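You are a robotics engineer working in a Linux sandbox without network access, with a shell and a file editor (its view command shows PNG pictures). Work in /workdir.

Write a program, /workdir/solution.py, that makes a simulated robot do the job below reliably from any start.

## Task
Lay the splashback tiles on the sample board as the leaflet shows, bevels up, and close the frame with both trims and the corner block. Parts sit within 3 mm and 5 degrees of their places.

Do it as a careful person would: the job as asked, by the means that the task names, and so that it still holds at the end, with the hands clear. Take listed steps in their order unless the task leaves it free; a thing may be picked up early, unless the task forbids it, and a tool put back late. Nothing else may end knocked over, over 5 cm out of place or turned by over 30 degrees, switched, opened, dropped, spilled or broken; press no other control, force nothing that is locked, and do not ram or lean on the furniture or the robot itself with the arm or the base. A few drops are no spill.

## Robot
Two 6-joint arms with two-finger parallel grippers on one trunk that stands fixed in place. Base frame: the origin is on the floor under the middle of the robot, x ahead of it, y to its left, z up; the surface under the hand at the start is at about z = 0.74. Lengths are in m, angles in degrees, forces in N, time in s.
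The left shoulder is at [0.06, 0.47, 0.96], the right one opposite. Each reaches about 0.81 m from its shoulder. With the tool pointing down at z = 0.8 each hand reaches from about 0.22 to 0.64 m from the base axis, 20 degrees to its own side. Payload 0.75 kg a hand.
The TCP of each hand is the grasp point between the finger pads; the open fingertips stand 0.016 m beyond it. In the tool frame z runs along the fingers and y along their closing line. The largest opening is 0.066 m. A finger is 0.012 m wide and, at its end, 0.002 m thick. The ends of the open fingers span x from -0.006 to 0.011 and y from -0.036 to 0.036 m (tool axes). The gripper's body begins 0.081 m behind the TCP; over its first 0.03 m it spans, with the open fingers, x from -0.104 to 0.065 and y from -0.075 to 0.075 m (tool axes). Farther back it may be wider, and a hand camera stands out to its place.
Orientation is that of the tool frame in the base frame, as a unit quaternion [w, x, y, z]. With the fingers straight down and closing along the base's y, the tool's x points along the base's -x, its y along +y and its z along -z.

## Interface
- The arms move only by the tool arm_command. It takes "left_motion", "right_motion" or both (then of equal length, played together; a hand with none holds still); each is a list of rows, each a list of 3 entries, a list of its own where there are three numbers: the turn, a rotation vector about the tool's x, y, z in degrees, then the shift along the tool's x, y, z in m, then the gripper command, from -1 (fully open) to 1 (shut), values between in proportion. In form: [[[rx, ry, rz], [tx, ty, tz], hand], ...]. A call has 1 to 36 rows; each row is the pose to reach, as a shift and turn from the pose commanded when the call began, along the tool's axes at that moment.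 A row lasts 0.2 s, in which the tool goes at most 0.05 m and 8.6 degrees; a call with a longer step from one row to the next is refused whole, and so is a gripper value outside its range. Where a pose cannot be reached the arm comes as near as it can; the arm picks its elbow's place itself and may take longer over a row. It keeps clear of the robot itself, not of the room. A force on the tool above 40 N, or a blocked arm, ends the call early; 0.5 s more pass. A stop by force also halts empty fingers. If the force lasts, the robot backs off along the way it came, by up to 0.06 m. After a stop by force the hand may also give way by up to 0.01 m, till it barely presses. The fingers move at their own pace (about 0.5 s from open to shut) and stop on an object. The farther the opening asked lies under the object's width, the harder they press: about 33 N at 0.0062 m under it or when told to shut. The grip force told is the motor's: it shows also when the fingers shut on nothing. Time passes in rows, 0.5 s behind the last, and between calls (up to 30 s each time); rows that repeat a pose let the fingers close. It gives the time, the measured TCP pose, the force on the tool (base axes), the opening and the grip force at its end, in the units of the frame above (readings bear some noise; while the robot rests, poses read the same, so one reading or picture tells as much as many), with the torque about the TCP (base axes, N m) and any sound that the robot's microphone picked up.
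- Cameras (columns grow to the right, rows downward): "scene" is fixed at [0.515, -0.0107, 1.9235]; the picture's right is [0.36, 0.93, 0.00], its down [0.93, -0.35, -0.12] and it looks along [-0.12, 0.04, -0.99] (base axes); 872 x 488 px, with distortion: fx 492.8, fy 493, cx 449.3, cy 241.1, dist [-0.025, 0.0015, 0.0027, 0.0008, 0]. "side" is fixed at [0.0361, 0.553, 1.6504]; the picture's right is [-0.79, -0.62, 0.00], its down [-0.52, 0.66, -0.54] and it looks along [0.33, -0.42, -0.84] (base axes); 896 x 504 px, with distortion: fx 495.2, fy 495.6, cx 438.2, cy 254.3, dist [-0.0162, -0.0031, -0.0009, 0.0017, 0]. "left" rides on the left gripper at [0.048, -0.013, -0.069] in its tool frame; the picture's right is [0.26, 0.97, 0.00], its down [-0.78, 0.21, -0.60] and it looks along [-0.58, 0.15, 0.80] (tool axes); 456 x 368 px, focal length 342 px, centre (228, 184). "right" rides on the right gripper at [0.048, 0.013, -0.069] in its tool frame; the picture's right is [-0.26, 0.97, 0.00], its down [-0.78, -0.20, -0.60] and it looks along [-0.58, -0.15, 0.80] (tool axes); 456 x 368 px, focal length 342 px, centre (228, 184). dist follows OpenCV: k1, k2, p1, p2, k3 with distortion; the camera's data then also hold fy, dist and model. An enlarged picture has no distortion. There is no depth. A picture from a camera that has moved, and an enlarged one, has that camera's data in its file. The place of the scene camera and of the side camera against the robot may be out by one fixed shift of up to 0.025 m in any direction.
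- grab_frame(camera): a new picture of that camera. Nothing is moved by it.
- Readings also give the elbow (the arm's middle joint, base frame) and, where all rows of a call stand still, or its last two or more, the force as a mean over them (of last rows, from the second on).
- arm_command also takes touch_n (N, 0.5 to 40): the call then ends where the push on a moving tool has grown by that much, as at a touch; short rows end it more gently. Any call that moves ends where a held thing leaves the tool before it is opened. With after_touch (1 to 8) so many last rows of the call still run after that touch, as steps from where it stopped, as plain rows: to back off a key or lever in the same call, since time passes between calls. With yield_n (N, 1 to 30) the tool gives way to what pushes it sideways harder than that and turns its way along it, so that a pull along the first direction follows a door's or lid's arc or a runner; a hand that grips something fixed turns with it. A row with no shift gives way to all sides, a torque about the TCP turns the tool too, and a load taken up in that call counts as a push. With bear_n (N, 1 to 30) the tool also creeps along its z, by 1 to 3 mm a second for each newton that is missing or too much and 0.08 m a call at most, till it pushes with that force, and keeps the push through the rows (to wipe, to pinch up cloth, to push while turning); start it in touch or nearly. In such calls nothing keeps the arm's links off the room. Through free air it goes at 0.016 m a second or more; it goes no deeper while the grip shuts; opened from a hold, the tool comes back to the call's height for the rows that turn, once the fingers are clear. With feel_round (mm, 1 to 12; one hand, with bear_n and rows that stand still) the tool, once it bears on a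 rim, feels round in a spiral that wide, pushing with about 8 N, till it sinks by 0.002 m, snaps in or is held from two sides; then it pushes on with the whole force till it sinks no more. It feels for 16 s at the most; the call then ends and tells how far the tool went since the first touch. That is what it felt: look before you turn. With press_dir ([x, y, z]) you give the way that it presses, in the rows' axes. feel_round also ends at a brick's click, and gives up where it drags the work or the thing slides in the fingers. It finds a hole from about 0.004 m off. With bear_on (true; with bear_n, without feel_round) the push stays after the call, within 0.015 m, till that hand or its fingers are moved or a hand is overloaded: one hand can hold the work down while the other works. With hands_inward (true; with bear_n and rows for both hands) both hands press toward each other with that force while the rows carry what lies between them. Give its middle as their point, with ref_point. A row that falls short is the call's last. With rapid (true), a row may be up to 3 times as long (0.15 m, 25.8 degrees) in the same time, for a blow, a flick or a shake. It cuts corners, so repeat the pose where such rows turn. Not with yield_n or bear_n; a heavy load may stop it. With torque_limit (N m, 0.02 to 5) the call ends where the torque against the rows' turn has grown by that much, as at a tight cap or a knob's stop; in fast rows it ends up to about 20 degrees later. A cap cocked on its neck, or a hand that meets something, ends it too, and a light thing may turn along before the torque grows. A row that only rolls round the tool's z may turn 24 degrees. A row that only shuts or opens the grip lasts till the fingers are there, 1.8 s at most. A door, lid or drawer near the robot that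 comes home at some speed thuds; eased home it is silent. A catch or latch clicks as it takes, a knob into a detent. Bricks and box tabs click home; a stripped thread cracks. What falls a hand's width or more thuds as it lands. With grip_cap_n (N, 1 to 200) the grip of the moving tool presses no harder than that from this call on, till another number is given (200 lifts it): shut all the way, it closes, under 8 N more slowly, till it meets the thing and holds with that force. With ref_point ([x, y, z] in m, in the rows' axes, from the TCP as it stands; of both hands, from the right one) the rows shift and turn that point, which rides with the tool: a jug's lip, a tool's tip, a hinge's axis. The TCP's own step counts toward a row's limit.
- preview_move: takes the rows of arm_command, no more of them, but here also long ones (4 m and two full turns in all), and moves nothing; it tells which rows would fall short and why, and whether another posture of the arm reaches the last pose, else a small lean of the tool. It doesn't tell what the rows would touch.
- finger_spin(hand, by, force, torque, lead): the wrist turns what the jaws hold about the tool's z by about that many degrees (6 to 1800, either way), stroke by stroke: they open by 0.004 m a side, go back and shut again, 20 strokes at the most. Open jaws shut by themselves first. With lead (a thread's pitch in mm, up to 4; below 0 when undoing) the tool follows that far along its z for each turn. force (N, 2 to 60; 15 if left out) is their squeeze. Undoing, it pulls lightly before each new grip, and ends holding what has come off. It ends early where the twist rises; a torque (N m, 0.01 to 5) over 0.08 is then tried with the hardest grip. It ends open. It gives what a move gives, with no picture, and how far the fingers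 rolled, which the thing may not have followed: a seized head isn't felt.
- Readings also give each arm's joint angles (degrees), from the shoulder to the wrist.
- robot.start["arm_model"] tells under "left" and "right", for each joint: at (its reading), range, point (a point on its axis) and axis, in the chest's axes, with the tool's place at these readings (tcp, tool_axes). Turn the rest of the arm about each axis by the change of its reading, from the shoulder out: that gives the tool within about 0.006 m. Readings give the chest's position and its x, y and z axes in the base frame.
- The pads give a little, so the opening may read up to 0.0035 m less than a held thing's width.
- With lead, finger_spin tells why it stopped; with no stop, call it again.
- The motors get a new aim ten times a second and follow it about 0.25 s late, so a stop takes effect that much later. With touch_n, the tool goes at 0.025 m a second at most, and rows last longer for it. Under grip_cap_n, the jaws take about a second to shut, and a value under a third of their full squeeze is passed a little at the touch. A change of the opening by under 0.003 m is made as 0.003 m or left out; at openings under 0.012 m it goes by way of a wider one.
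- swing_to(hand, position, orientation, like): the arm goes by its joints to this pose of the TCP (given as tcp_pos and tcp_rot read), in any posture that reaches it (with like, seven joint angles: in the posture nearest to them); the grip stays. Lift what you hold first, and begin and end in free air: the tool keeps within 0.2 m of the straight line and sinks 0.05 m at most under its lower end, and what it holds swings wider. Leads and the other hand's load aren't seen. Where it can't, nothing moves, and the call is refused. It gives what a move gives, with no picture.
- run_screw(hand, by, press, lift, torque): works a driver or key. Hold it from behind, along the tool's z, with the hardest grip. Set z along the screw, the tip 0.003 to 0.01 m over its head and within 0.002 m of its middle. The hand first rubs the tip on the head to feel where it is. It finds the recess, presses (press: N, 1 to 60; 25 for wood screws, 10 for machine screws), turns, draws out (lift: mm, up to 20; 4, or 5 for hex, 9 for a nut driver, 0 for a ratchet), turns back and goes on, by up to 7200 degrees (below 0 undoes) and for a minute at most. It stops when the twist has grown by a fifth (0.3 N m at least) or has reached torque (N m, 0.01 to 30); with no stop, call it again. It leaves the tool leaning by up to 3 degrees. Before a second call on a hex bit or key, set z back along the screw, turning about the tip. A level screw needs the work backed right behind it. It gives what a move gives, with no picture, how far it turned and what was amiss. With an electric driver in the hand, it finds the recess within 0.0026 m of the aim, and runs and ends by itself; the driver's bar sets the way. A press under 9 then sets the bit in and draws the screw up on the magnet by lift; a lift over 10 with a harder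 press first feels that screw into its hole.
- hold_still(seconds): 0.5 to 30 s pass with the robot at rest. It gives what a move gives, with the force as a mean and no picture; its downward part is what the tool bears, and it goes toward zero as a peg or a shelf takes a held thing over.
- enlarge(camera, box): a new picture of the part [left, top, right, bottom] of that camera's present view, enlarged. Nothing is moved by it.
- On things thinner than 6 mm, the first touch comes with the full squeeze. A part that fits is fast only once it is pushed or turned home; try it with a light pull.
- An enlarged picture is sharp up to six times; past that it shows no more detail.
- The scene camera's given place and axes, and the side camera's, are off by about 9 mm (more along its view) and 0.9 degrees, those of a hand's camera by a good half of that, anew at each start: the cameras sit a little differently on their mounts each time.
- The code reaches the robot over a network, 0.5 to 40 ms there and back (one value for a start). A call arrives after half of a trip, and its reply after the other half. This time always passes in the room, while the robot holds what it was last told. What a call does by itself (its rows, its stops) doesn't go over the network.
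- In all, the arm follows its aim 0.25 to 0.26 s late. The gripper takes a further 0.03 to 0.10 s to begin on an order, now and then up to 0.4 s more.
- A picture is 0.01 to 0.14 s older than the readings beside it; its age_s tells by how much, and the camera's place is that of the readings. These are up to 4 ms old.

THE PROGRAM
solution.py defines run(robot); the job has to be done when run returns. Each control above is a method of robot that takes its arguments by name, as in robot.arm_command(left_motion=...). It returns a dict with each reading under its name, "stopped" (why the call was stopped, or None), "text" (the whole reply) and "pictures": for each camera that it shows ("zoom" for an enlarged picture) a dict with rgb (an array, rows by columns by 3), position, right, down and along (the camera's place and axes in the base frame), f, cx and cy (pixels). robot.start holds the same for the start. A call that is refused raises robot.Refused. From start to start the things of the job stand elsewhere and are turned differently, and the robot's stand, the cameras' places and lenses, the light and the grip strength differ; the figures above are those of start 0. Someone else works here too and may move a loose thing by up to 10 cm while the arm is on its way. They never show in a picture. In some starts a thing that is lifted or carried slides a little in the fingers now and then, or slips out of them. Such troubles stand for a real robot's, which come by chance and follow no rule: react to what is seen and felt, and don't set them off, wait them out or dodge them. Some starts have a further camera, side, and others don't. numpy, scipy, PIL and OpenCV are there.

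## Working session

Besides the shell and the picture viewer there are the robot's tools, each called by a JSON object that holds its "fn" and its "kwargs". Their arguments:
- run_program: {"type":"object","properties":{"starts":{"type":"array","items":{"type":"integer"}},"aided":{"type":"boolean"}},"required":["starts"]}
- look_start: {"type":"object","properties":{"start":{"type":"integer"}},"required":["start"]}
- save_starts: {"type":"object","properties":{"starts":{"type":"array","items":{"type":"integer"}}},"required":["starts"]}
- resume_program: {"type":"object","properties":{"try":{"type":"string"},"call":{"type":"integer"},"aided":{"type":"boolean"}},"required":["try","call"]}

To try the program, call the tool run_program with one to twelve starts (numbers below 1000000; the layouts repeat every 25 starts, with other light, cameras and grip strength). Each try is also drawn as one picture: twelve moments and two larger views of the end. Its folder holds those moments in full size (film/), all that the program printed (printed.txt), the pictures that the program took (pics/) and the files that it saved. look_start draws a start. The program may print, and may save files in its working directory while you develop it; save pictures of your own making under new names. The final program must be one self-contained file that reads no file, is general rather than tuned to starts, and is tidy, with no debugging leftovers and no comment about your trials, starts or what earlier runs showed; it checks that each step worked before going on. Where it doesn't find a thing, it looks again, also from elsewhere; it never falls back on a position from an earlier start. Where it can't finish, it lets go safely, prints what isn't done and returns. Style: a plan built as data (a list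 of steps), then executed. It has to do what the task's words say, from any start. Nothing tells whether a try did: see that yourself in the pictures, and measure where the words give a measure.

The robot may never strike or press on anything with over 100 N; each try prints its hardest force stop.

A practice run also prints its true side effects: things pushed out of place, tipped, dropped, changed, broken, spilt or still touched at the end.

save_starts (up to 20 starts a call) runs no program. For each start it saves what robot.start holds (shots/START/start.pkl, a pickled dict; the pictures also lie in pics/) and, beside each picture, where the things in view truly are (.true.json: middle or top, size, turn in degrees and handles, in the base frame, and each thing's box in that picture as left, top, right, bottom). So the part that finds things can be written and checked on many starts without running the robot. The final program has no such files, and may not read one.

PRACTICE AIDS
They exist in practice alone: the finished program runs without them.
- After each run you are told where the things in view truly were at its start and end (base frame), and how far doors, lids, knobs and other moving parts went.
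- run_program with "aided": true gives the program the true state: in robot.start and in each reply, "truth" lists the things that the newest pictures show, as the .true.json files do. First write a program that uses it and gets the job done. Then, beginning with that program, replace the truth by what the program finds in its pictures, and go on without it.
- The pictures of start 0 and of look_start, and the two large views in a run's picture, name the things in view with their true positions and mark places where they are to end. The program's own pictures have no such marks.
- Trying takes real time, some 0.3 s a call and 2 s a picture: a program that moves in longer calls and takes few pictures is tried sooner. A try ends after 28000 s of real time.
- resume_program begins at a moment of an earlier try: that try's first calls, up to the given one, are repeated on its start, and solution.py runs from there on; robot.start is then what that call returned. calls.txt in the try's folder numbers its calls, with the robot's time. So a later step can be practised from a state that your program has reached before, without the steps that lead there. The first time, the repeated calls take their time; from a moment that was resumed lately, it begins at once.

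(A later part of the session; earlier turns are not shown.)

```bash
cd /workdir; cat src/a_base.py src/b_shapes.py src/d1_find.py
```

```text
"""Lays the splashback sample: four rows of tiles, then the corner block and both trims."""
import itertools
from dataclasses import dataclass, replace
from functools import cached_property, partial

import cv2
import numpy as np
from scipy.linalg import block_diag
from scipy.optimize import linprog
from scipy.spatial.transform import Rotation

MM = 1e-3
DEG = np.pi / 180
TABLE_Z = 0.74
UP = np.array([0.0, 0.0, 1.0])


# ---------------------------------------------------------------- geometry

def turn(vector):
    return cv2.Rodrigues(np.asarray(vector, float))[0]


def turn_vector(rotation):
    return Rotation.from_matrix(rotation).as_rotvec()


def rot_x(a):
    c, s = np.cos(a), np.sin(a)
    return np.array([[1, 0, 0], [0, c, -s], [0, s, c]])


def rot_y(a):
    c, s = np.cos(a), np.sin(a)
    return np.array([[c, 0, s], [0, 1, 0], [-s, 0, c]])


def rot_z(a):
    c, s = np.cos(a), np.sin(a)
    return np.array([[c, -s, 0], [s, c, 0], [0, 0, 1]])


def frame(rotation=None, place=(0, 0, 0)):
    pose = np.eye(4)
    if rotation is not None:
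        pose[:3, :3] = rotation
    pose[:3, 3] = place
    return pose


def flat(x, y, z, yaw=0.0):
    return frame(rot_z(yaw), (x, y, z))


def inverse(pose):
    return frame(pose[:3, :3].T, -pose[:3, :3].T @ pose[:3, 3])


def apply(pose, points):
    return np.asarray(points) @ pose[:3, :3].T + pose[:3, 3]


def shifted(pose, shift):
    return frame(pose[:3, :3], pose[:3, 3] + shift)


def nudged(pose, step):
    """The pose moved by step: a shift, then a turn about its own origin, both in outer axes."""
    return frame(turn(step[3:]) @ pose[:3, :3], pose[:3, 3] + step[:3])


def difference(pose, origin):
    """The step that nudges origin to pose."""
    return np.r_[pose[:3, 3] - origin[:3, 3], turn_vector(pose[:3, :3] @ origin[:3, :3].T)]


def rates(function, values):
    """How the pose that the function gives changes with each of the values."""
    pose = function(values)
    return np.array([difference(function(values + step), pose) / 1e-6 for step in np.eye(len(values)) * 1e-6]).T


def yaw_of(pose):
    return np.arctan2(pose[1, 0], pose[0, 0])


def wrap(angle, period=2 * np.pi):
    return (angle + period / 2) % period - period / 2


def unit(vector):
    return vector / (np.linalg.norm(vector, axis=-1, keepdims=True) + 1e-12)


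def heading(angle):
    return np.array([np.cos(angle), np.sin(angle), 0.0])


def lattice(xs, ys, zs):
    return list(itertools.product(np.linspace(*xs), np.linspace(*ys), np.linspace(*zs)))


def spread(shift, height, tilt, yaw):
    """Standard deviations of a step, from millimetres and degrees."""
    return np.array([shift * MM, shift * MM, height * MM, tilt * DEG, tilt * DEG, yaw * DEG])


# ---------------------------------------------------------------- the things of the job

# Tints as log(red / green), log(green / blue) under white light.
TINTS = {"wood": (0.20, 0.36), "neutral": (0.0, -0.02), "green": (-0.75, 0.30),
         "blue": (-0.28, -0.22), "oak": (0.33, 0.32), "brass": (0.08, 0.55)}


class Prism:
    """An upright convex solid whose top edge may be bevelled; stations line its sides."""

    def __init__(self, corners, bottom, top, tint, bevel=(0.0, 0.0), pitch=3 * MM):
        corners = np.asarray(corners, float)
        sides = np.roll(corners, -1, 0) - corners
        width, drop = bevel
        self.corners, self.bottom, self.top, self.tint = corners, bottom, top, tint
        normals, offsets = [UP, -UP], [top, -bottom]
        points, along, outward = [], [], []
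        for corner, side in zip(corners, sides):
            length = np.linalg.norm(side)
            tangent = np.r_[side / length, 0.0]
            out = np.cross(tangent, UP)
            start = np.r_[corner, 0.0]
            normals.append(out)
            offsets.append(out @ start)
            if width:
                slope = unit(out * drop + UP * width)
                normals.append(slope)
                offsets.append(slope @ (start + UP * (top - drop)))
            margin = min(length / 2, max(width, 1.5 * MM))
            for t in np.linspace(margin, length - margin, 1 + int((length - 2 * margin) / pitch)):
                foot = start + tangent * t
                crease = foot - out * width + UP * top if width else np.full(3, np.nan)
                points.append([foot + UP * bottom, foot + UP * (top - drop), crease])
                along.append(tangent)
                outward.append(out)
        self.normals, self.offsets = np.array(normals), np.array(offsets)
        self.points, self.along, self.outward = map(np.array, (points, along, outward))
        self.middle = np.r_[corners.mean(0), (bottom + top) / 2]
        self.radius = np.linalg.norm(np.c_[corners, np.full(len(corners), top)] - self.middle, axis=1).max()

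    def depth(self, points):
        """How far each point lies inside; negative outside."""
        return (self.offsets - points @ self.normals.T).min(-1)


def rectangle(x, y, length, width):
    return np.array([(-1, -1), (1, -1), (1, 1), (-1, 1)]) * (length / 2, width / 2) + (x, y)


def circle(x, y, radius, sides=8):
    angles = (np.arange(sides) + 0.5) * 2 * np.pi / sides
    return np.c_[np.cos(angles), np.sin(angles)] * radius / np.cos(np.pi / sides) + (x, y)


@dataclass(eq=False)
class Shape:
    """A thing's solids in its own frame: origin under its middle, x along its length."""
    solids: list
    size: tuple
    holes: tuple = ()

    @property
    def period(self):
        return np.pi / 2 if self.size[0] == self.size[1] else np.pi

    @property
    def turns(self):
        return [flat(0, 0, 0, yaw) for yaw in np.arange(0, 6.2, self.period)]

    @property
    def corners(self):
        return np.c_[self.solids[0].corners, np.zeros(4)]

    @cached_property
    def sole(self):
        """Points all over its underside, closer together than a pin is wide."""
        xs, ys = (np.linspace(-side / 2, side / 2, int(side / (4 * MM)) + 2) for side in self.size[:2])
        return np.array(list(itertools.product(xs, ys, [4 * MM])))


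def tile_shape(length, tint):
    size = (length, TILE_WIDTH, TILE_HEIGHT)
    return Shape([Prism(rectangle(0, 0, *size[:2]), 0, TILE_HEIGHT, tint, BEVEL)], size)


def trim_shape(length, width, tint, holes):
    solids = [Prism(rectangle(0, 0, length, width), 0, TRIM_HEIGHT, tint)]
    solids += [Prism(circle(x, 0, HOLE_RADIUS), TRIM_HEIGHT, TRIM_HEIGHT + 0.05 * MM, "hole")
               for x in holes]
    return Shape(solids, (length, width, TRIM_HEIGHT), holes)


def toppled_shape(shape):
    """A part on its side: a trim with its holes across it, the block with its hole along it."""
    length, width, height = shape.size
    size = (height, width, length) if length == width else (length, height, width)
    return Shape([Prism(rectangle(0, 0, *size[:2]), 0, size[2], shape.solids[0].tint)], size)


def board_shape():
    """Origin: on the table under the inner corner of the two fixed trims; x away, y left."""
    w, top = TRIM_WIDTH, SLAB + 13.1 * MM

    def box(near, far, right, left):
        return np.array([(near, right), (far, right), (far, left), (near, left)]) * MM

    solids = [Prism(box(-216.9, 15.9, -315.5, 15.9), 0, SLAB, "blue"),
              Prism(box(0.2, 15.8, -313.4, 15.8), SLAB, top, "oak"),
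              Prism(box(-214.6, -0.8, 0.2, 15.8), SLAB, top, "oak")]
    solids += [Prism(circle(x, y, PIN_RADIUS), SLAB, SLAB + PIN_HEIGHT, "brass", PIN_TIP)
               for x, y in PINS]
    solids += [Prism(circle(x, y, SCREW_RADIUS), top, top + 0.5 * MM, "neutral") for x, y in SCREWS]
    return Shape(solids, (DEPTH + 2 * w, SPAN + 2 * w, top))


def leaflet_shape():
    """The sheet on its stand, as a wedge: x away, y up, z to the right."""
    side = [(0, 0), (STAND_DEPTH, 0), SHEET_HEIGHT * SHEET_UP[::2]]
    return Shape([Prism(side, -SHEET_WIDTH / 2, SHEET_WIDTH / 2, "neutral")], (STAND_DEPTH, SHEET_HEIGHT, SHEET_WIDTH))


TILE_LENGTH, TILE_WIDTH, TILE_HEIGHT = 98.6 * MM, 49.15 * MM, 9.5 * MM
BEVEL = (6 * MM, 2.3 * MM)
TRIM_WIDTH, TRIM_HEIGHT, HOLE_RADIUS = 16 * MM, 13.4 * MM, 3.7 * MM
DEPTH, SPAN, SLAB = 199 * MM, 297.8 * MM, 11.6 * MM
PIN_RADIUS, PIN_HEIGHT, PIN_TIP = 2.9 * MM, 12 * MM, (1.3 * MM, 1.5 * MM)
LONG_HOLE, SHORT_HOLE = 110 * MM, 70 * MM
SCREW_RADIUS = 4 * MM
NEAR_LINE, RIGHT_LINE = -DEPTH - TRIM_WIDTH / 2, -SPAN - TRIM_WIDTH / 2
PINS = [(NEAR_LINE, RIGHT_LINE)] + [(NEAR_LINE, -SPAN / 2 + s * LONG_HOLE) for s in (-1, 1)] \
    + [(-DEPTH / 2 + s * SHORT_HOLE, RIGHT_LINE) for s in (-1, 1)]
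SHEET_WIDTH, SHEET_HEIGHT, SHEET_LEAN, STAND_DEPTH = 0.42, 0.302, 30 * DEG, 0.195
SHEET_UP = np.array([np.sin(SHEET_LEAN), 0, np.cos(SHEET_LEAN)])
SCREWS = np.array([(8, 8), (8, -148.9), (8, -297.8), (-199, 8)]) * MM
SHAPES = {"black tile": tile_shape(TILE_LENGTH, "neutral"),
          "grey tile": tile_shape(TILE_LENGTH, "neutral"),
          "green tile": tile_shape(TILE_LENGTH, "green"),
          "half tile": tile_shape(TILE_WIDTH, "neutral"),
          "long trim": trim_shape(296.5 * MM, TRIM_WIDTH, "oak", (-LONG_HOLE, LONG_HOLE)),
          "short trim": trim_shape(197.4 * MM, TRIM_WIDTH, "oak", (-SHORT_HOLE, SHORT_HOLE)),
          "corner block": trim_shape(15.5 * MM, 15.5 * MM, "brass", (0.0,)),
          "board": board_shape(),
          "leaflet": leaflet_shape()}
TOPPLED = {kind: toppled_shape(shape) for kind, shape in SHAPES.items() if shape.holes}


@dataclass(eq=False)
class Thing:
    """The share tells how much of its outline the last pictures of it bore out."""
    kind: str
    pose: np.ndarray
    toppled: bool = False
    share: float = 1.0

    @property
    def shape(self):
        return (TOPPLED if self.toppled else SHAPES)[self.kind]

    @property
    def place(self):
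        return self.pose[:3, 3]


# ---------------------------------------------------------------- finding things on the table

CELL, MAP_Z = 2 * MM, TABLE_Z + 9 * MM


class TableMap:
    """The views laid flat on the table: rows run along x, columns along y."""

    def __init__(self, views, camera, low, high):
        self.low = np.array(low, float)
        xs, ys = (np.arange(a, b, CELL / 2) + CELL / 4 for a, b in zip(low, high))
        xs, ys = xs[:len(xs) // 2 * 2], ys[:len(ys) // 2 * 2]
        grid = np.dstack(np.meshgrid(xs, ys, indexing="ij") + (np.full((len(xs), len(ys)), MAP_Z),))
        rgb, known = np.zeros(grid.shape, np.float32), np.zeros(grid.shape[:2], np.float32)
        for view in sorted(views, key=lambda v: v.f):
            pixels = view.project(camera, grid)
            covered = view.sample(pixels, view.clear.astype(np.float32)) > 0.999
            rgb[covered], known[covered] = view.sample(pixels)[covered], 1
        self.rgb, known = (cv2.resize(a, None, fx=0.5, fy=0.5, interpolation=cv2.INTER_AREA) for a in (rgb, known))
        self.known = known > 0.99
        self.tint = tint_of(self.rgb)
        warm = self.known & (self.tint.sum(-1) > np.percentile(self.tint.sum(-1)[self.known], 50)) \
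            & (self.tint[..., 0] > 0)
        self.tint += np.float32(TINTS["wood"]) - np.median(self.tint[warm], 0)
        self.shine = np.log((self.rgb.sum(-1) + 20) / (np.median(self.rgb[warm].sum(-1)) + 20))

    def point(self, cell):
        return self.low + (np.array(cell) + 0.5) * CELL

    def cells(self, points):
        return (np.asarray(points)[..., :2] - self.low) / CELL - 0.5

    def likeness(self, tint):
        """1 where the map has this tint, 0 where it is wood or unknown; glare may bleach brass."""
        red, yellow = np.moveaxis(self.tint - np.float32(TINTS["wood"]), -1, 0)
        brass = np.min([(yellow - 1.8 * red) / 0.3, yellow / 0.1 + 1.5, red / 0.1 + 3.5, self.shine / 0.2 + 3], 0)
        value = {"neutral": np.minimum(-(red + yellow) / 0.3, (red + 0.42) / 0.1),
                 "green": np.minimum((-red - 0.25) / 0.15, (yellow + 0.45) / 0.1),
                 "blue": np.minimum(-red / 0.3, (-yellow - 0.35) / 0.15),
                 "oak": (red - 0.3 * yellow) / 0.14,
                 "brass": np.maximum(brass, np.minimum(-red, self.shine) / 0.13)}[tint]
        return np.clip(value, 0, 1) * self.known

    def search(self, tint, size, yaws, count=1):
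        """The best places (score, x, y, yaw) of a rectangle of this tint, set off from around it."""
        likeness = self.likeness(tint).astype(np.float32)
        half = int(np.hypot(*size[:2]) / 2 / CELL) + 6
        offsets = np.dstack(np.mgrid[-half:half + 1, -half:half + 1]) * CELL
        best, best_yaw = np.full(likeness.shape, -1.0, np.float32), np.zeros(likeness.shape)
        for yaw in yaws:
            out = (np.abs(offsets @ rot_z(yaw)[:2, :2]) - np.array(size[:2]) / 2).max(-1)
            core, ring = out < -1 * MM, (out > 2 * MM) & (out < 8 * MM)
            score = cv2.filter2D(likeness, -1, np.float32(core / core.sum() - ring / ring.sum()),
                                 borderType=cv2.BORDER_REPLICATE)
            best_yaw[score > best] = yaw
            best = np.maximum(best, score)
        places = []
        for _ in range(count):
            cell = np.unravel_index(np.argmax(best), best.shape)
            places.append((float(best[cell]), *self.point(cell), best_yaw[cell]))
            outline = rectangle(0, 0, *np.add(size[:2], size[1] * 0.8))
            self.paint(best, flat(*places[-1][1:3], 0, best_yaw[cell]), outline, -1)
        return places

    def paint(self, image, pose, outline, value):
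        corners = apply(pose, np.c_[outline, np.zeros(len(outline))])
        cv2.fillConvexPoly(image, np.int32(np.round(self.cells(corners)[:, ::-1])), value)

    def blank_unchanged(self, before):
        """Paints as bare wood all that looks as it did before."""
        change = cv2.blur(np.log((self.rgb + 20) / (before + 20)) * self.known[..., None], (2, 2))
        changed = cv2.morphologyEx(np.uint8(np.abs(change).max(-1) > 0.08), cv2.MORPH_CLOSE, np.ones((19, 19)))
        self.tint[changed == 0] = TINTS["wood"]

    def blank(self, pose, solid):
        """Paints a solid that is accounted for as bare wood."""
        middle = solid.corners.mean(0)
        self.paint(self.tint, pose, solid.corners + np.sign(solid.corners - middle) * 2 * MM, TINTS["wood"])
```

```bash
cd /workdir; cat runs/046_start223/printed.txt; grep -n -i "stop" runs/046_start223/calls.txt | head; cat fin.py; cat t87.py; cat t88.py; sed -n 286,292p src/i_hands.py
```

```text
Trouble: the black tile has gone from under the hand.
Trouble: the black tile cannot be set down as it is held.
While letting go: the left arm was stopped: stopped in row 2 (left hand): the force on the tool passed its limit at 40 N (the readings are from after the stop); the commanded pose is now the measured one.
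All tiles are laid and the frame is closed.
# helpers for runs of the final build: pictures from pics/
from show import *
def pic(run,n):
    f=glob.glob(f'runs/{run}/pics/{n:03d}_*.png'); f=([x for x in f if 'scene' in x] or f)[0]
    d=json.load(open(f[:-3]+'json')); d['rgb']=cv2.imread(f)[...,::-1].copy(); return d
def zooms(run):
    ns=sorted(int(os.path.basename(f).split('_')[0]) for f in glob.glob(f'runs/{run}/pics/*_zoom.png')); out=[]
    for n in ns:
        if out and out[-1][-1]==n-1: out[-1].append(n)
        else: out.append([n])
    return out
def room_of(run):
    class F: start={'pictures':{'scene':pic(run,0)}}
    R=Room(F); look_with(R,run,zooms(run)[0]); R.survey(); return R
def look_with(R,run,ns): R.photograph=lambda *a:[View(pic(run,n)) for n in ns]
def parts(R): return [(p.kind[:5],*np.round(apply(inverse(R.board.pose),p.place)*1000).astype(int).tolist(),round(float(p.share),2)) for p in R.parts]
# paint a dropped tile into recorded full surveys and seek it
from show import *
import time,sys
seed=int(sys.argv[1]); rng=np.random.default_rng(seed); N=bad=0; t0=time.time(); LIM=float(sys.argv[2])
def paint(v,cam,t,colour):
    s=t.shape.solids[0]; px=v.project(cam,apply(t.pose,t.shape.corners)); lo=np.maximum(px.min(0)-40,0).astype(int); hi=np.minimum(px.max(0)+40,v.clear.shape[::-1]).astype(int)
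    if (hi-lo).min()<2: return
    sh=np.zeros(v.clear.shape,np.float32); foot=apply(t.pose,t.shape.corners*1.03)+SUN*MM; cv2.fillConvexPoly(sh,np.int32(v.project(cam,foot)),1); v.rgb*=1-0.35*cv2.GaussianBlur(sh,(0,0),4)[...,None]
    xs,ys=np.meshgrid(np.arange(lo[0]*2,hi[0]*2)/2-0.25,np.arange(lo[1]*2,hi[1]*2)/2-0.25); rays=v.rays(cam,np.c_[xs.ravel(),ys.ravel()])@t.pose[:3,:3]; o=(cam[:3,3]-t.place)@t.pose[:3,:3]
    rate=rays@s.normals.T; at=(s.offsets-s.normals@o)/rate; en=np.where(rate<0,at,-np.inf); hit=en.max(1)<np.where(rate>=0,at,np.inf).min(1); n=s.normals[en.argmax(1)]@t.pose[:3,:3].T
    shade=(0.35+0.65*np.maximum(n@LIGHT,0))/(0.35+0.65*LIGHT[2])
    im=np.float32(np.c_[shade[:,None]*colour*hit[:,None],hit]).reshape(*xs.shape,4); im=cv2.GaussianBlur(cv2.resize(im,None,fx=.5,fy=.5,interpolation=cv2.INTER_AREA),(0,0),0.6)
    sl=np.s_[lo[1]:hi[1],lo[0]:hi[0]]; v.rgb[sl]=v.rgb[sl]*(1-im[...,3:])+im[...,:3]+rng.normal(0,1.5,im[...,:3].shape)*im[...,3:]
caches=sorted(glob.glob('v/sv_03*.pkl')); 
while time.time()-t0<LIM:
    c=caches[rng.integers(len(caches))]; run=c[5:-4]; S=pickle.load(open(c,'rb'))
    if run.endswith('start188') or len(S)<4: continue
    for n in rng.choice(sorted(S)[1:],3):
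        J=restore(run,n); R=J.room; views=[view_of(e) for e in S[n]]
        if R.missing(*STOCK): continue
        R.memory=TableMap(views,R.camera,*WORK_AREA).rgb; R.photograph=lambda *a:views
        kind=['black tile','grey tile','half tile','green tile'][rng.choice(4,p=[.3,.35,.25,.1])]; twin=rng.choice([p for p in R.parts if p.kind==kind])
        v=max(views,key=lambda v:v.shows(v.project(R.camera,apply(twin.pose,twin.shape.corners))).sum()); colour=np.median(v.sample(v.project(R.camera,apply(twin.pose,twin.shape.sole*(.5,.5,2.4)))[None])[0],0)*rng.uniform(0.95,1.08)
        for _ in range(20):
            t=Thing(kind,R.board.pose@flat(rng.uniform(-.23,0),rng.uniform(-.33,0.03),0.04,np.pi/2+rng.normal(0,rng.choice([0.05,0.5])))); t.pose=R.resting(t,R.things)
            if t.pose[2,2]>0.93 and not R.rests(t) and not any(clashes(t,o) for o in R.things): break
        else: continue
        a=rng.uniform(0,7); LIGHT=unit(heading(a)*0.6+UP); SUN=-heading(a)*4
        for v in views: paint(v,R.camera,t,colour)
        old=list(R.parts); STOCK[kind]+=1; t1=time.time(); R.survey(); dt=time.time()-t1; N+=1
        d=min(np.linalg.norm(q.place-t.place) for q in R.parts if q.kind==kind)
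        lost=[p.kind for p in old if min((np.linalg.norm(q.place-p.place) for q in R.parts if q.kind==p.kind),default=9)>2.5*MM]
        if d>3.5*MM or lost:
            bad+=1; print(run,n,kind,(apply(inverse(R.board.pose),t.place)/MM).round(),'yaw %.0f tilt %.0f'%(yaw_of(t.pose)/DEG,np.arccos(min(t.pose[2,2],1))/DEG),'d %.1f'%(d/MM),'missing',R.missing(*STOCK),'lost',lost,'t %.0f'%dt,flush=True)
            pickle.dump((run,n,kind,t.pose,views,R.memory),open(f'v/drop{seed}_{bad}.pkl','wb'))
        STOCK[kind]-=1
print(N,'dropped',bad,'bad')
from show import *
import sys
ims=[]
for f in sorted(glob.glob('v/drops/*.pkl')):
    run,n,kind,pose,views,memory=pickle.load(open(f,'rb')); R=restore(run,n).room; t=Thing(kind,pose)
    r=R.examine(views,R.camera,kind,flat(*pose[:2,3],R.ceiling,yaw_of(pose)))
    T=TableMap(views,R.camera,*WORK_AREA); T.blank_unchanged(memory); sh=t.shape
    for solid in R.board.shape.solids[1:3]: T.blank(R.board.pose, solid)
    s,x,y,yaw=T.search(sh.solids[0].tint,sh.size,np.arange(0,sh.period,min(10*DEG,8*MM/sh.size[0])),1)[0]
    eye=R.camera[:3,3]; top=pose[2,3]+0.009; p=np.array([x,y,MAP_Z]); p+=(eye-p)*(top-MAP_Z)/(eye[2]-MAP_Z)
    print(f[12:-4],kind[:5],'from truth:',r and '%.1f %.2f'%(np.linalg.norm(r.place-t.place)/MM,r.share),'| proposal %.2f'%s,(apply(inverse(pose),p)[:2]/MM).round(),round(wrap(yaw-yaw_of(pose),sh.period)/DEG))
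    v=max(views,key=lambda v:-np.linalg.norm(v.project(R.camera,t.place)-np.array(v.clear.shape[::-1])/2)); c=v.project(R.camera,t.place)
    if len(ims)<14: ims.append(cv2.getRectSubPix(np.uint8(np.clip(v.rgb[...,::-1],0,255)),(180,180),tuple(map(float,c))))
cv2.imwrite('v/a.jpg',np.vstack([np.hstack(ims[:7]),np.hstack(ims[7:14])]))
    def put_aside(self, arm):
        """Sets the load down without a look at it: on a free place, or else where it was taken."""
        part = arm.load
        if part and arm.width < arm.opening + 2 * MM:
            self.room.parts.remove(part)
            arm.load = None
        elif part:
```

```bash
cd /workdir; cat src/c_fit.py
```

```text
# ---------------------------------------------------------------- fitting models to pictures

class View:
    """An undistorted picture, the pixels of it that are of use, and screens that may hide the work."""

    def __init__(self, picture):
        self.rgb = picture["rgb"].astype(np.float32)
        self.f, self.centre = picture["f"], np.array([picture["cx"], picture["cy"]]) - 0.5
        axes = np.array([picture[name] for name in ("right", "down", "along")], float).T
        self.given = frame(Rotation.from_matrix(axes).as_matrix(), picture["position"])
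        self.clear, self.screens = np.ones(self.rgb.shape[:2], np.uint8), []

    def project(self, camera, points):
        local = (points - camera[:3, 3]) @ camera[:3, :3]
        return self.centre + self.f * local[..., :2] / np.maximum(local[..., 2:], 1e-3)

    def rays(self, camera, pixels):
        local = np.c_[(pixels - self.centre) / self.f, np.ones(len(pixels))]
        return unit(local @ camera[:3, :3].T)

    def hide(self, camera, points):
        outline = cv2.convexHull(np.clip(self.project(camera, points), -2e4, 2e4).astype(np.int32))
        cv2.fillConvexPoly(self.clear, outline, 0)

    def sample(self, pixels, image=None):
        """Values of the image at pixels (rows by columns by 2); zero outside it."""
        image = self.rgb if image is None else image
        return cv2.remap(image, pixels.astype(np.float32), None, cv2.INTER_LINEAR)

    def shows(self, pixels):
        if pixels.size == 0:
            return np.zeros(pixels.shape[:-1], bool)
        pixels = np.nan_to_num(pixels, nan=-9.0)
        return self.sample(pixels.reshape(-1, 1, 2), self.clear).reshape(pixels.shape[:-1]) > 0


def tint_of(rgb):
    logs = np.log(rgb + 6.0)
    return logs[..., :2] - logs[..., 1:]


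def cast(eye, rays, things, inset=0.0):
    """Distance to the first solid along each ray, and that solid's tint."""
    distance = np.full(len(rays), np.inf)
    tints = np.tile(TINTS["wood"], (len(rays), 1))
    for thing in things:
        origin = (eye - thing.place) @ thing.pose[:3, :3]
        local = rays @ thing.pose[:3, :3]
        for solid in thing.shape.solids:
            if solid.tint == "hole":
                continue
            to_middle = solid.middle - origin
            near = np.flatnonzero(to_middle @ to_middle - (local @ to_middle) ** 2 < solid.radius ** 2)
            rate = local[near] @ solid.normals.T
            at = (solid.offsets - inset - solid.normals @ origin) / np.where(rate == 0, 1e-12, rate)
            enter = np.where(rate < 0, at, -np.inf).max(1)
            leave = np.where(rate >= 0, at, np.inf).min(1)
            hit = (enter < leave) & (enter > 0) & (enter < distance[near])
            distance[near[hit]] = enter[hit]
            tints[near[hit]] = TINTS[solid.tint]
    return distance, tints


def tops(points, things):
    """The height of the things over these points, or 0 where there is none."""
    eye = points.mean(0) + 50 * UP
    rays = unit(points - eye)
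    return np.maximum(eye[2] + rays[:, 2] * cast(eye, rays, things)[0], 0)


@dataclass
class Edges:
    """Model points, each with the pixel and the normal of the picture edge found for it.

    A seam, a narrow gap, or a side seen against its own tint may show no edge; all other points are firm.
    """
    view: View
    owner: np.ndarray
    end: np.ndarray
    local: np.ndarray
    pixel: np.ndarray
    normal: np.ndarray
    weight: np.ndarray
    firm: np.ndarray


def find_edges(view, camera, things, reach):
    """Seeks every visible side of the things within reach pixels of where it is expected.

    A side shows up to three parallel lines (foot, shoulder, top of the bevel), which are sought
    together, and only where the tint changes across them as the model says it should.
    """
    solids = [(i, thing, solid) for i, thing in enumerate(things) for solid in thing.shape.solids]
    owner = np.concatenate([np.full(len(s.points), i) for i, _, s in solids])
    end = np.concatenate([np.abs(s.outward[:, 0]) > 0.5 for _, _, s in solids])
    local = np.concatenate([s.points for _, _, s in solids])
    points = np.concatenate([apply(t.pose, s.points) for _, t, s in solids])
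    along = np.concatenate([s.along @ t.pose[:3, :3].T for _, t, s in solids])
    inside = np.concatenate([np.tile(TINTS.get(s.tint, (np.nan, np.nan)), (len(s.points), 1))
                             for _, _, s in solids])
    eye = camera[:3, 3]
    pixels = view.project(camera, points)
    keep = view.shows(pixels[:, 1]) & ((points[:, 1] - eye) @ camera[:3, 2] > 0.03)
    owner, end, local, points, along, inside, pixels = (
        a[keep] for a in (owner, end, local, points, along, inside, pixels))
    rays = np.nan_to_num(points - eye).reshape(-1, 3)
    first, _ = cast(eye, unit(rays), things + view.screens, 0.3 * MM)
    seen = (first > np.linalg.norm(rays, axis=1)).reshape(-1, 3) & ~np.isnan(points[..., 0])
    keep = seen[:, 1]
    owner, end, local, points, along, inside, pixels, seen = (
        a[keep] for a in (owner, end, local, points, along, inside, pixels, seen))
    pixel = pixels[:, 1]
    if len(pixel) == 0:
        return Edges(view, owner, end, local[:, 1], pixel, pixel, np.zeros(0), end)
    tangent = unit(view.project(camera, points[:, 1] + along * MM) - pixel)
    normal = np.c_[-tangent[:, 1], tangent[:, 0]]
    lines = np.where(seen, np.nan_to_num(((pixels - pixel[:, None]) * normal[:, None]).sum(-1)), 0)
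    seen &= np.abs(lines) < 30
    lines = np.where(seen, lines, 0)
    outer = np.maximum(lines[:, 0], 0) + 2.5
    past = view.rays(camera, pixel + normal * outer[:, None])
    distance, outside = cast(eye, past, things + view.screens)
    abutting = eye[2] + past[:, 2] * distance > points[:, 0, 2] + 3 * MM
    shaded = ~abutting & (tops(points[:, 0] + np.cross(along, UP) * 6.5 * MM, things) > points[:, 0, 2] + 3 * MM)

    pad = int(np.abs(lines).max()) + 6
    steps = np.arange(-reach - pad, reach + pad + 0.1, 0.5)
    track = pixel[:, None] + normal[:, None] * steps[None, :, None]
    profile = sum(view.sample(track + t * tangent[:, None]) for t in (-1.5, -0.5, 0.5, 1.5)) / 4
    free = view.sample(track, view.clear.astype(np.float32))
    slope = np.zeros(track.shape[:2], np.float32)
    slope[:, 2:-2] = np.linalg.norm(profile[:, 4:] - profile[:, :-4], axis=-1)
    slope = cv2.GaussianBlur(slope, (5, 1), 1.0) / (profile.mean((1, 2))[:, None] + 30)
    strength = np.sqrt(slope + 0.02) - np.sqrt(0.02)
    shifts = np.arange(-reach, reach + 0.1, 0.5)
    rows = np.tile(np.arange(len(pixel))[:, None], (1, len(shifts)))

    def at(image, offset):
        return view.sample(np.dstack([(shifts + offset[:, None] - steps[0]) * 2, rows]), image)

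    score = sum(at(strength, lines[:, k]) * seen[:, k:k + 1] for k in range(3))
    within, beyond = at(profile, np.full(len(pixel), -2.0)), at(profile, outer)
    step = np.nan_to_num(outside - inside)
    size = np.linalg.norm(step, axis=1)[:, None]
    change = tint_of(beyond) - tint_of(within)
    share = (change * step[:, None]).sum(-1) / (size ** 2 + 1e-9)
    agreement = np.where(size > 0.1, np.clip((share - 0.15) / 0.4, 0, 1), 0.5)
    brighter = np.log((within.sum(-1) + 20) / (beyond.sum(-1) + 20))
    glare = (inside == TINTS["brass"]).all(1)[:, None] * np.clip(brighter / 0.2 - 0.3, 0, 1)
    agreement = np.maximum(agreement, np.maximum(glare, 0.5 * shaded[:, None]))
    agreement = np.where(np.isnan(inside[:, :1]), np.minimum(np.abs(brighter) / 0.4, 1), agreement)
    score *= agreement * (at(free, np.full(len(pixel), -3.0)) > 0.99) * (at(free, outer + 1) > 0.99)
    best = np.argmax(score * np.exp(-0.5 * (shifts / reach) ** 2), 1)
    index = np.arange(len(best))
    left, peak, right = (score[index, np.clip(best + k, 0, len(shifts) - 1)] for k in (-1, 0, 1))
    fine = 0.5 * (left - right) / np.minimum(left - 2 * peak + right, -1e-6)
    shift = shifts[best] + 0.5 * np.clip(fine, -1, 1)
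    weight = np.clip((peak - 0.08) / 0.3, 0, 1) * (best > 0) * (best < len(shifts) - 1)
    firm = (size[:, 0] > 0.1) & ~abutting & ~shaded | np.isnan(inside[:, 0])
    return Edges(view, owner, end, local[:, 1], pixel + normal * shift[:, None], normal, weight, firm)


@dataclass
class Fit:
    """For each thing, its stations [long sides, ends]: those in sight, those that tell, those on an edge."""
    camera: np.ndarray
    covariance: np.ndarray
    sighted: dict
    stations: dict
    matched: dict

    def share(self, *things):
        """The part of the things' visible outlines that lies on edges of the picture."""
        return sum(self.matched[t].sum() for t in things) / max(sum(self.stations[t].sum() for t in things), 1)

    def confirms(self, thing, least=10):
        stations, matched = self.stations[thing], self.matched[thing]
        return matched.sum() >= max(least, 0.5 * self.sighted[thing].sum()) and self.share(thing) > 0.6 \
            and (matched >= 0.35 * stations - 0.5).all()

    def refutes(self, thing):
        return self.stations[thing].sum() >= 20 and self.share(thing) < 0.35


def fit(views, camera, covariance, things, doubts, reaches=(8, 4, 2), start=None, carried=False):
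    """Adjusts the camera, and the things that have a doubt (in their own axes), to the views' edges.

    If the last thing is carried along with the camera, its doubt is that of its place in the hand.
    """
    free = [thing for thing in things if thing in doubts]
    priors = [camera] + [thing.pose for thing in free]
    axes = [block_diag(t.pose[:3, :3], t.pose[:3, :3]) / doubts[t] for t in free]
    information = block_diag(np.linalg.inv(covariance), *(a @ a.T for a in axes))
    if carried:
        link = np.eye(len(information))
        link[-6:, :6] = -rates(lambda step: nudged(camera, step) @ inverse(camera) @ priors[-1], np.zeros(6))
        information = link.T @ information @ link
    column = np.array([6 + 6 * free.index(t) if t in free else -1 for t in things])
    camera = camera if start is None else start
    for reach in reaches:
        found = [find_edges(view, camera, things, reach) for view in views]
        for scale in (reach, reach / 2, reach / 3, reach / 3):
            now = [camera] + [thing.pose for thing in free]
            matrix = information.copy()
            pull = -information @ np.concatenate([difference(a, b) for a, b in zip(now, priors)])
            poses = np.array([thing.pose for thing in things])
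            counts = np.zeros((3, len(things), 2))
            for edges in found:
                view, owner = edges.view, edges.owner
                arm = np.einsum("nij,nj->ni", poses[owner, :3, :3], edges.local)
                points = arm + poses[owner, :3, 3]
                seen = (points - camera[:3, 3]) @ camera[:3, :3]
                miss = ((view.project(camera, points) - edges.pixel) * edges.normal).sum(1)
                rate = np.c_[edges.normal, -(edges.normal * seen[:, :2]).sum(1) / seen[:, 2]]
                rate = rate * view.f / seen[:, 2:] @ camera[:3, :3].T
                jacobian = np.zeros((len(miss), len(pull)))
                jacobian[:, :6] = -np.c_[rate, np.cross(points - camera[:3, 3], rate)]
                moving = np.flatnonzero(column[owner] >= 0)
                jacobian[moving[:, None], column[owner[moving], None] + np.arange(6)] = \
                    np.c_[rate, np.cross(arm, rate)][moving]
                weight = edges.weight * (edges.firm | (edges.weight > 0.45))
                weight /= (1 + (miss / scale) ** 2) ** 2 * max(scale, 1.0) ** 2
                matrix += jacobian.T @ (jacobian * weight[:, None])
                pull -= jacobian.T @ (weight * miss)
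                hit = (edges.weight > 0.15) & (np.abs(miss) < np.maximum(1.2, 0.45 * MM * view.f / seen[:, 2]))
                for count, counted in zip(counts, (True, edges.firm | hit, hit)):
                    np.add.at(count, (owner, edges.end.astype(int)), counted)
            step = np.linalg.solve(matrix, pull).reshape(-1, 6)
            camera = nudged(camera, step[0])
            for thing, own in zip(free, step[1:]):
                thing.pose = nudged(thing.pose, own)
    return Fit(camera, np.linalg.inv(matrix)[:6, :6], *(dict(zip(things, count)) for count in counts))


def align_roughly(view, camera, things, step=5, margin=14):
    """The camera, turned so that the tints of the model lie best on those of the picture."""
    height, width = (n // step for n in view.clear.shape)
    columns, rows = (np.arange(-margin, n + margin) * step + (step - 1) / 2 for n in (width, height))
    pixels = np.dstack(np.meshgrid(columns, rows))
    _, tints = cast(camera[:3, 3], view.rays(camera, pixels.reshape(-1, 2)), things + view.screens)
    model = cv2.GaussianBlur(np.float32(tints.reshape(pixels.shape)), (0, 0), 1.0)
    inner = pixels[margin:-margin, margin:-margin]
    seen = tint_of(view.sample(inner, cv2.blur(view.rgb, (step, step))))
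    score = cv2.matchTemplate(model, seen, cv2.TM_CCOEFF_NORMED, mask=np.float32(view.shows(inner)))
    row, column = np.unravel_index(np.argmax(np.nan_to_num(score, nan=-1, posinf=-1, neginf=-1)), score.shape)
    right, down = (np.array([column, row]) - margin) * step / view.f * 0.9
    return camera @ frame(turn([-down, right, 0]))
```

```bash
cd /workdir; ls runs/046_start223; wc -l runs/046_start223/calls.txt; head -5 runs/046_start223/calls.txt | cut -c1-300; ls runs/046_start223/film; cat src/g_arm.py
```

```text
calls.txt
film
film.png
pics
printed.txt
solution.py
848 runs/046_start223/calls.txt
1 1.6 s swing_to
2 3.2 s swing_to
3 3.3 s enlarge
4 3.3 s enlarge
5 3.4 s enlarge
00_0s.png
01_55s.png
02_106s.png
03_159s.png
04_226s.png
05_321s.png
06_441s.png
07_603s.png
08_837s.png
09_981s.png
10_1159s.png
11_1324s.png


# ---------------------------------------------------------------- one arm

OPEN = 66 * MM
JOINT_ZERO = np.array([0, 78.77, 11.23, 0, 0, 0]) * DEG
JOINT_LOW = np.array([-125, -105, 23, -120, 15, -170]) * DEG
JOINT_HIGH = np.array([125, -9.4, 155, 120, 122, 170]) * DEG
JOINT_LEVER = np.array([0.6, 0.55, 0.35, 0.2, 0.2, 0.1])
JOINT_STIFFNESS = np.array([70, 270, 260, 38, 38, 20])
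JOINT_SIGN = {"left": np.array([-1, 1, 1, -1, 1, -1]), "right": np.ones(6)}
# What may part the true tool from the read one: joint zeros, the base, the fingers, and a local rest.
LOCAL_SPREAD = spread(0.7, 0.5, 0.15, 0.15)
ERROR_SPREAD = np.r_[np.array([1.5, 0.8, 0.8, 2.2, 2.2, 2.2]) * DEG, np.array([25, 25, 4]) * MM,
                     0.3 * DEG, 0.3 * DEG, spread(1, 1.5, 0.3, 0.3), LOCAL_SPREAD]


def between(start, end, share):
    return nudged(start, difference(end, start) * share)


class Arm:
    """Keeps track of an arm's command, friction and errors; poses are true ones, in the room."""

    def __init__(self, robot, side):
        self.robot, self.side = robot, side
        self.mount, self.offsets = camera_mount(side), []
        self.errors, self.doubt = np.zeros(len(ERROR_SPREAD)), np.diag(ERROR_SPREAD ** 2)
        self.edges = np.zeros((2, 6))
        self.sense = np.zeros(6)
        self.opening = OPEN
        self.busy, self.calibrated = True, False
        self.load = self.grip = self.source = None
        self.troubles = []
        self.read(robot.start)
        self.aim = self.q - friction_band(self.q)[0]
        self.looked_at = self.q

    def read(self, reply):
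        side = self.side
        q = np.radians(reply[f"{side}_joint angles"])[[0, 1, 3, 4, 5, 6]] * JOINT_SIGN[side] - JOINT_ZERO
        miss = reply[f"{side}_tcp_pos"] - forward(side, q)[:3, 3]
        self.q = q + np.linalg.pinv(rates(lambda v: forward(side, v), q)[:3]) @ miss
        self.width, self.stopped = reply[f"{side}_gripper_width"], reply.get("stopped")
        self.force = reply[f"{side}_contact_force"]

    def tool_at(self, q, errors=None):
        e = self.errors if errors is None else errors
        base = frame(turn([e[9], e[10], 0]), SHOULDERS[self.side] + e[6:9])
        tool = shifted(forward(self.side, q + e[:6]), -SHOULDERS[self.side]) @ nudged(np.eye(4), e[11:17])
        return nudged(base @ tool, e[17:])

    def joints_at(self, pose):
        e = self.errors
        base = frame(turn([e[9], e[10], 0]), SHOULDERS[self.side] + e[6:9])
        tool = inverse(base) @ nudged(pose, -e[17:]) @ inverse(nudged(np.eye(4), e[11:17]))
        return joints_for(self.side, shifted(tool, SHOULDERS[self.side])) - e[:6]

    @property
    def tool(self):
        return self.tool_at(self.q)

    def bearing(self, point):
        x, y, _ = point - SHOULDERS[self.side]
        return np.arctan2(y, x)

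    def expected_camera(self, view):
        """The pose of the hand's camera for this view, its covariance, and its rates over the errors.

        The arm creeps on after a reading; the view tells how far, once its usual offset is taken off.
        """
        read, nominal = forward(self.side, self.q), camera_mount(self.side)
        self.offsets.append(difference(inverse(read) @ view.given, nominal))
        crept = difference(view.given @ inverse(nudged(nominal, np.mean(self.offsets, 0))), read)
        q = self.q + np.linalg.pinv(rates(lambda v: forward(self.side, v), self.q), 0.02) @ crept
        kept = np.r_[np.ones(17), np.full(6, np.exp(-np.linalg.norm(q - self.looked_at) / (40 * DEG)))]
        self.errors, self.looked_at = self.errors * kept, q
        self.doubt = self.doubt * np.outer(kept, kept) + np.diag((1 - kept ** 2) * ERROR_SPREAD ** 2)
        change = rates(lambda e: self.tool_at(q, e) @ self.mount, self.errors)
        covariance = change @ self.doubt @ change.T + np.diag(spread(0.15, 0.15, 0.04, 0.04) ** 2)
        return self.tool_at(q) @ self.mount, covariance, change

    def learn(self, expected, found):
        """Takes in where a fit, begun from expected_camera, has found the camera."""
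        camera, covariance, change = expected
        gain = self.doubt @ change.T @ np.linalg.inv(covariance)
        self.errors = self.errors + gain @ difference(found.camera, camera)
        self.doubt = self.doubt - gain @ (covariance - found.covariance) @ gain.T

    def lag(self, q, sense):
        middle, half = friction_band(q)
        return middle - sense * half + np.where(sense > 0, self.edges[0], self.edges[1]) * np.abs(sense)

    def send(self, aims, opening=None):
        """Plays joint commands as rows, splitting any that is too long."""
        self.opening = self.opening if opening is None else opening
        grip = float(np.clip(1 - 2 * self.opening / OPEN, -1, 1))
        steps = []
        for last, aim in zip([self.aim] + list(aims), aims):
            step = difference(forward(self.side, aim), forward(self.side, last))
            count = int(max(np.linalg.norm(step[:3]) / 0.045, np.linalg.norm(step[3:]) / (7.8 * DEG))) + 1
            steps += [last + (aim - last) * (k + 1) / count for k in range(count)]
        for first in range(0, len(steps), 36):
            origin = inverse(forward(self.side, self.aim))
            moves = [origin @ forward(self.side, aim) for aim in steps[first:first + 36]]
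            rows = [[np.degrees(turn_vector(m[:3, :3])).tolist(), m[:3, 3].tolist(), grip] for m in moves]
            self.read(self.robot.arm_command(**{f"{self.side}_motion": rows}))
            self.aim = steps[first:first + 36][-1]
            if self.stopped:
                self.aim, self.sense = self.q - friction_band(self.q)[0], np.zeros(6)
                raise Trouble(f"the {self.side} arm was stopped: {self.stopped}")

    def set_fingers(self, opening):
        self.send([self.aim] * 2, opening)

    def follow(self, path, opening=None, free=True):
        """Runs along a path of joint angles, with each command set beyond its joint's friction."""
        path, start = np.clip(path, JOINT_LOW - DEG, JOINT_HIGH + 0.6 * DEG), self.q
        idle = np.abs(path - start).max(0) * JOINT_LEVER < 0.25 * MM
        aims, anchor = [], start
        for q in path:
            moved = np.abs(q - anchor) > 0.02 * DEG
            self.sense = np.where(moved, np.sign(q - anchor), self.sense) * ~idle
            anchor = np.where(moved, q, anchor)
            aims.append(q - self.lag(q, self.sense))
        self.send(aims, opening)
        if free:
            moved = (self.q - start) * self.sense > 0.3 * DEG
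            surprise = np.clip(self.q - path[-1], -0.6 * DEG, 0.6 * DEG) * moved * 0.3
            self.edges += surprise * np.array([self.sense > 0, self.sense < 0])

    def line(self, start, end, speed):
        """Joint angles along a straight line, easing into its end."""
        step = difference(end, start)
        length = max(np.linalg.norm(step[:3]), np.linalg.norm(step[3:]) * 0.15)
        shares = 1 - (1 - np.linspace(0, 1, int(length / (speed * 0.2)) + 3)[1:]) ** 1.5
        return [self.joints_at(between(start, end, share)) for share in shares]

    def loaded(self, q, force):
        """Where the soft joints have to be sent for the fingertips to exert this force at q."""
        return q + force @ rates(lambda v: forward(self.side, v) @ frame(None, TIP), q)[:3] / JOINT_STIFFNESS

    def glide(self, pose, speed=0.06, **options):
        self.follow(self.line(self.tool, pose, speed), **options)

    def nudge(self, steps):
        """Adds these joint steps to the present commands, one row for each."""
        aims = [self.aim]
        for step in steps:
            sense = np.where(np.abs(step) * JOINT_LEVER > 0.1 * MM, np.sign(step), self.sense)
            aims.append(aims[-1] + step + (sense - self.sense) * friction_band(self.q)[1] * 0.6)
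            self.sense = sense
        self.send(aims[1:])

    def settle(self, miss, tolerance, tries):
        """Shrinks miss(tool pose) without the shoulder and the elbow, whose jerks are too long for that."""
        for _ in range(tries):
            left = miss(self.tool)
            if np.abs(left).max() < tolerance:
                break
            ease = np.array([0.6 * (np.abs(left).max() > 1.6 * MM), 0, 0, 1, 1, 1])
            rate = np.array([miss(self.tool_at(self.q + step)) - left for step in np.diag(ease) * 1e-4]).T / 1e-4
            self.nudge([-ease * np.linalg.solve(rate.T @ rate + 0.04 ** 2 * np.eye(6), rate.T @ left)])

    def rock(self, force, spin):
        """Exerts this force and turns the hand by this angle, one way and then the other."""
        swing = (self.loaded(self.q, force) - self.q) * (1, 0, 0, 1, 1, 1) + np.eye(6)[5] * spin
        self.nudge(np.outer(np.diff(np.sin(np.linspace(0, 2 * np.pi, 17))), swing))

    def dip(self, q, depth):
        """The joint step by which the shoulder alone lowers the tool by this depth."""
        return np.eye(6)[1] * depth / np.linalg.norm((forward(self.side, q)[:3, 3] - SHOULDERS[self.side])[:2])

    def descend(self, pose):
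        """Goes down to the pose; tells by how much the tool stays above it."""
        self.glide(pose)
        for _ in range(2):
            if (self.tool - pose)[2, 3] > 1.2 * MM and self.force[2] < 11:
                self.nudge([self.dip(self.q, (self.tool - pose)[2, 3] - 0.5 * MM)])
        return (self.tool - pose)[2, 3]

    def swing(self, q):
        """Goes by the robot's own planning, after which the commanded pose is known exactly."""
        pose = forward(self.side, q)
        x, y, z, w = Rotation.from_matrix(pose[:3, :3]).as_quat()
        self.read(self.robot.swing_to(hand=self.side, position=pose[:3, 3].tolist(), orientation=[w, x, y, z]))
        self.aim, self.sense = q, np.zeros(6)
```

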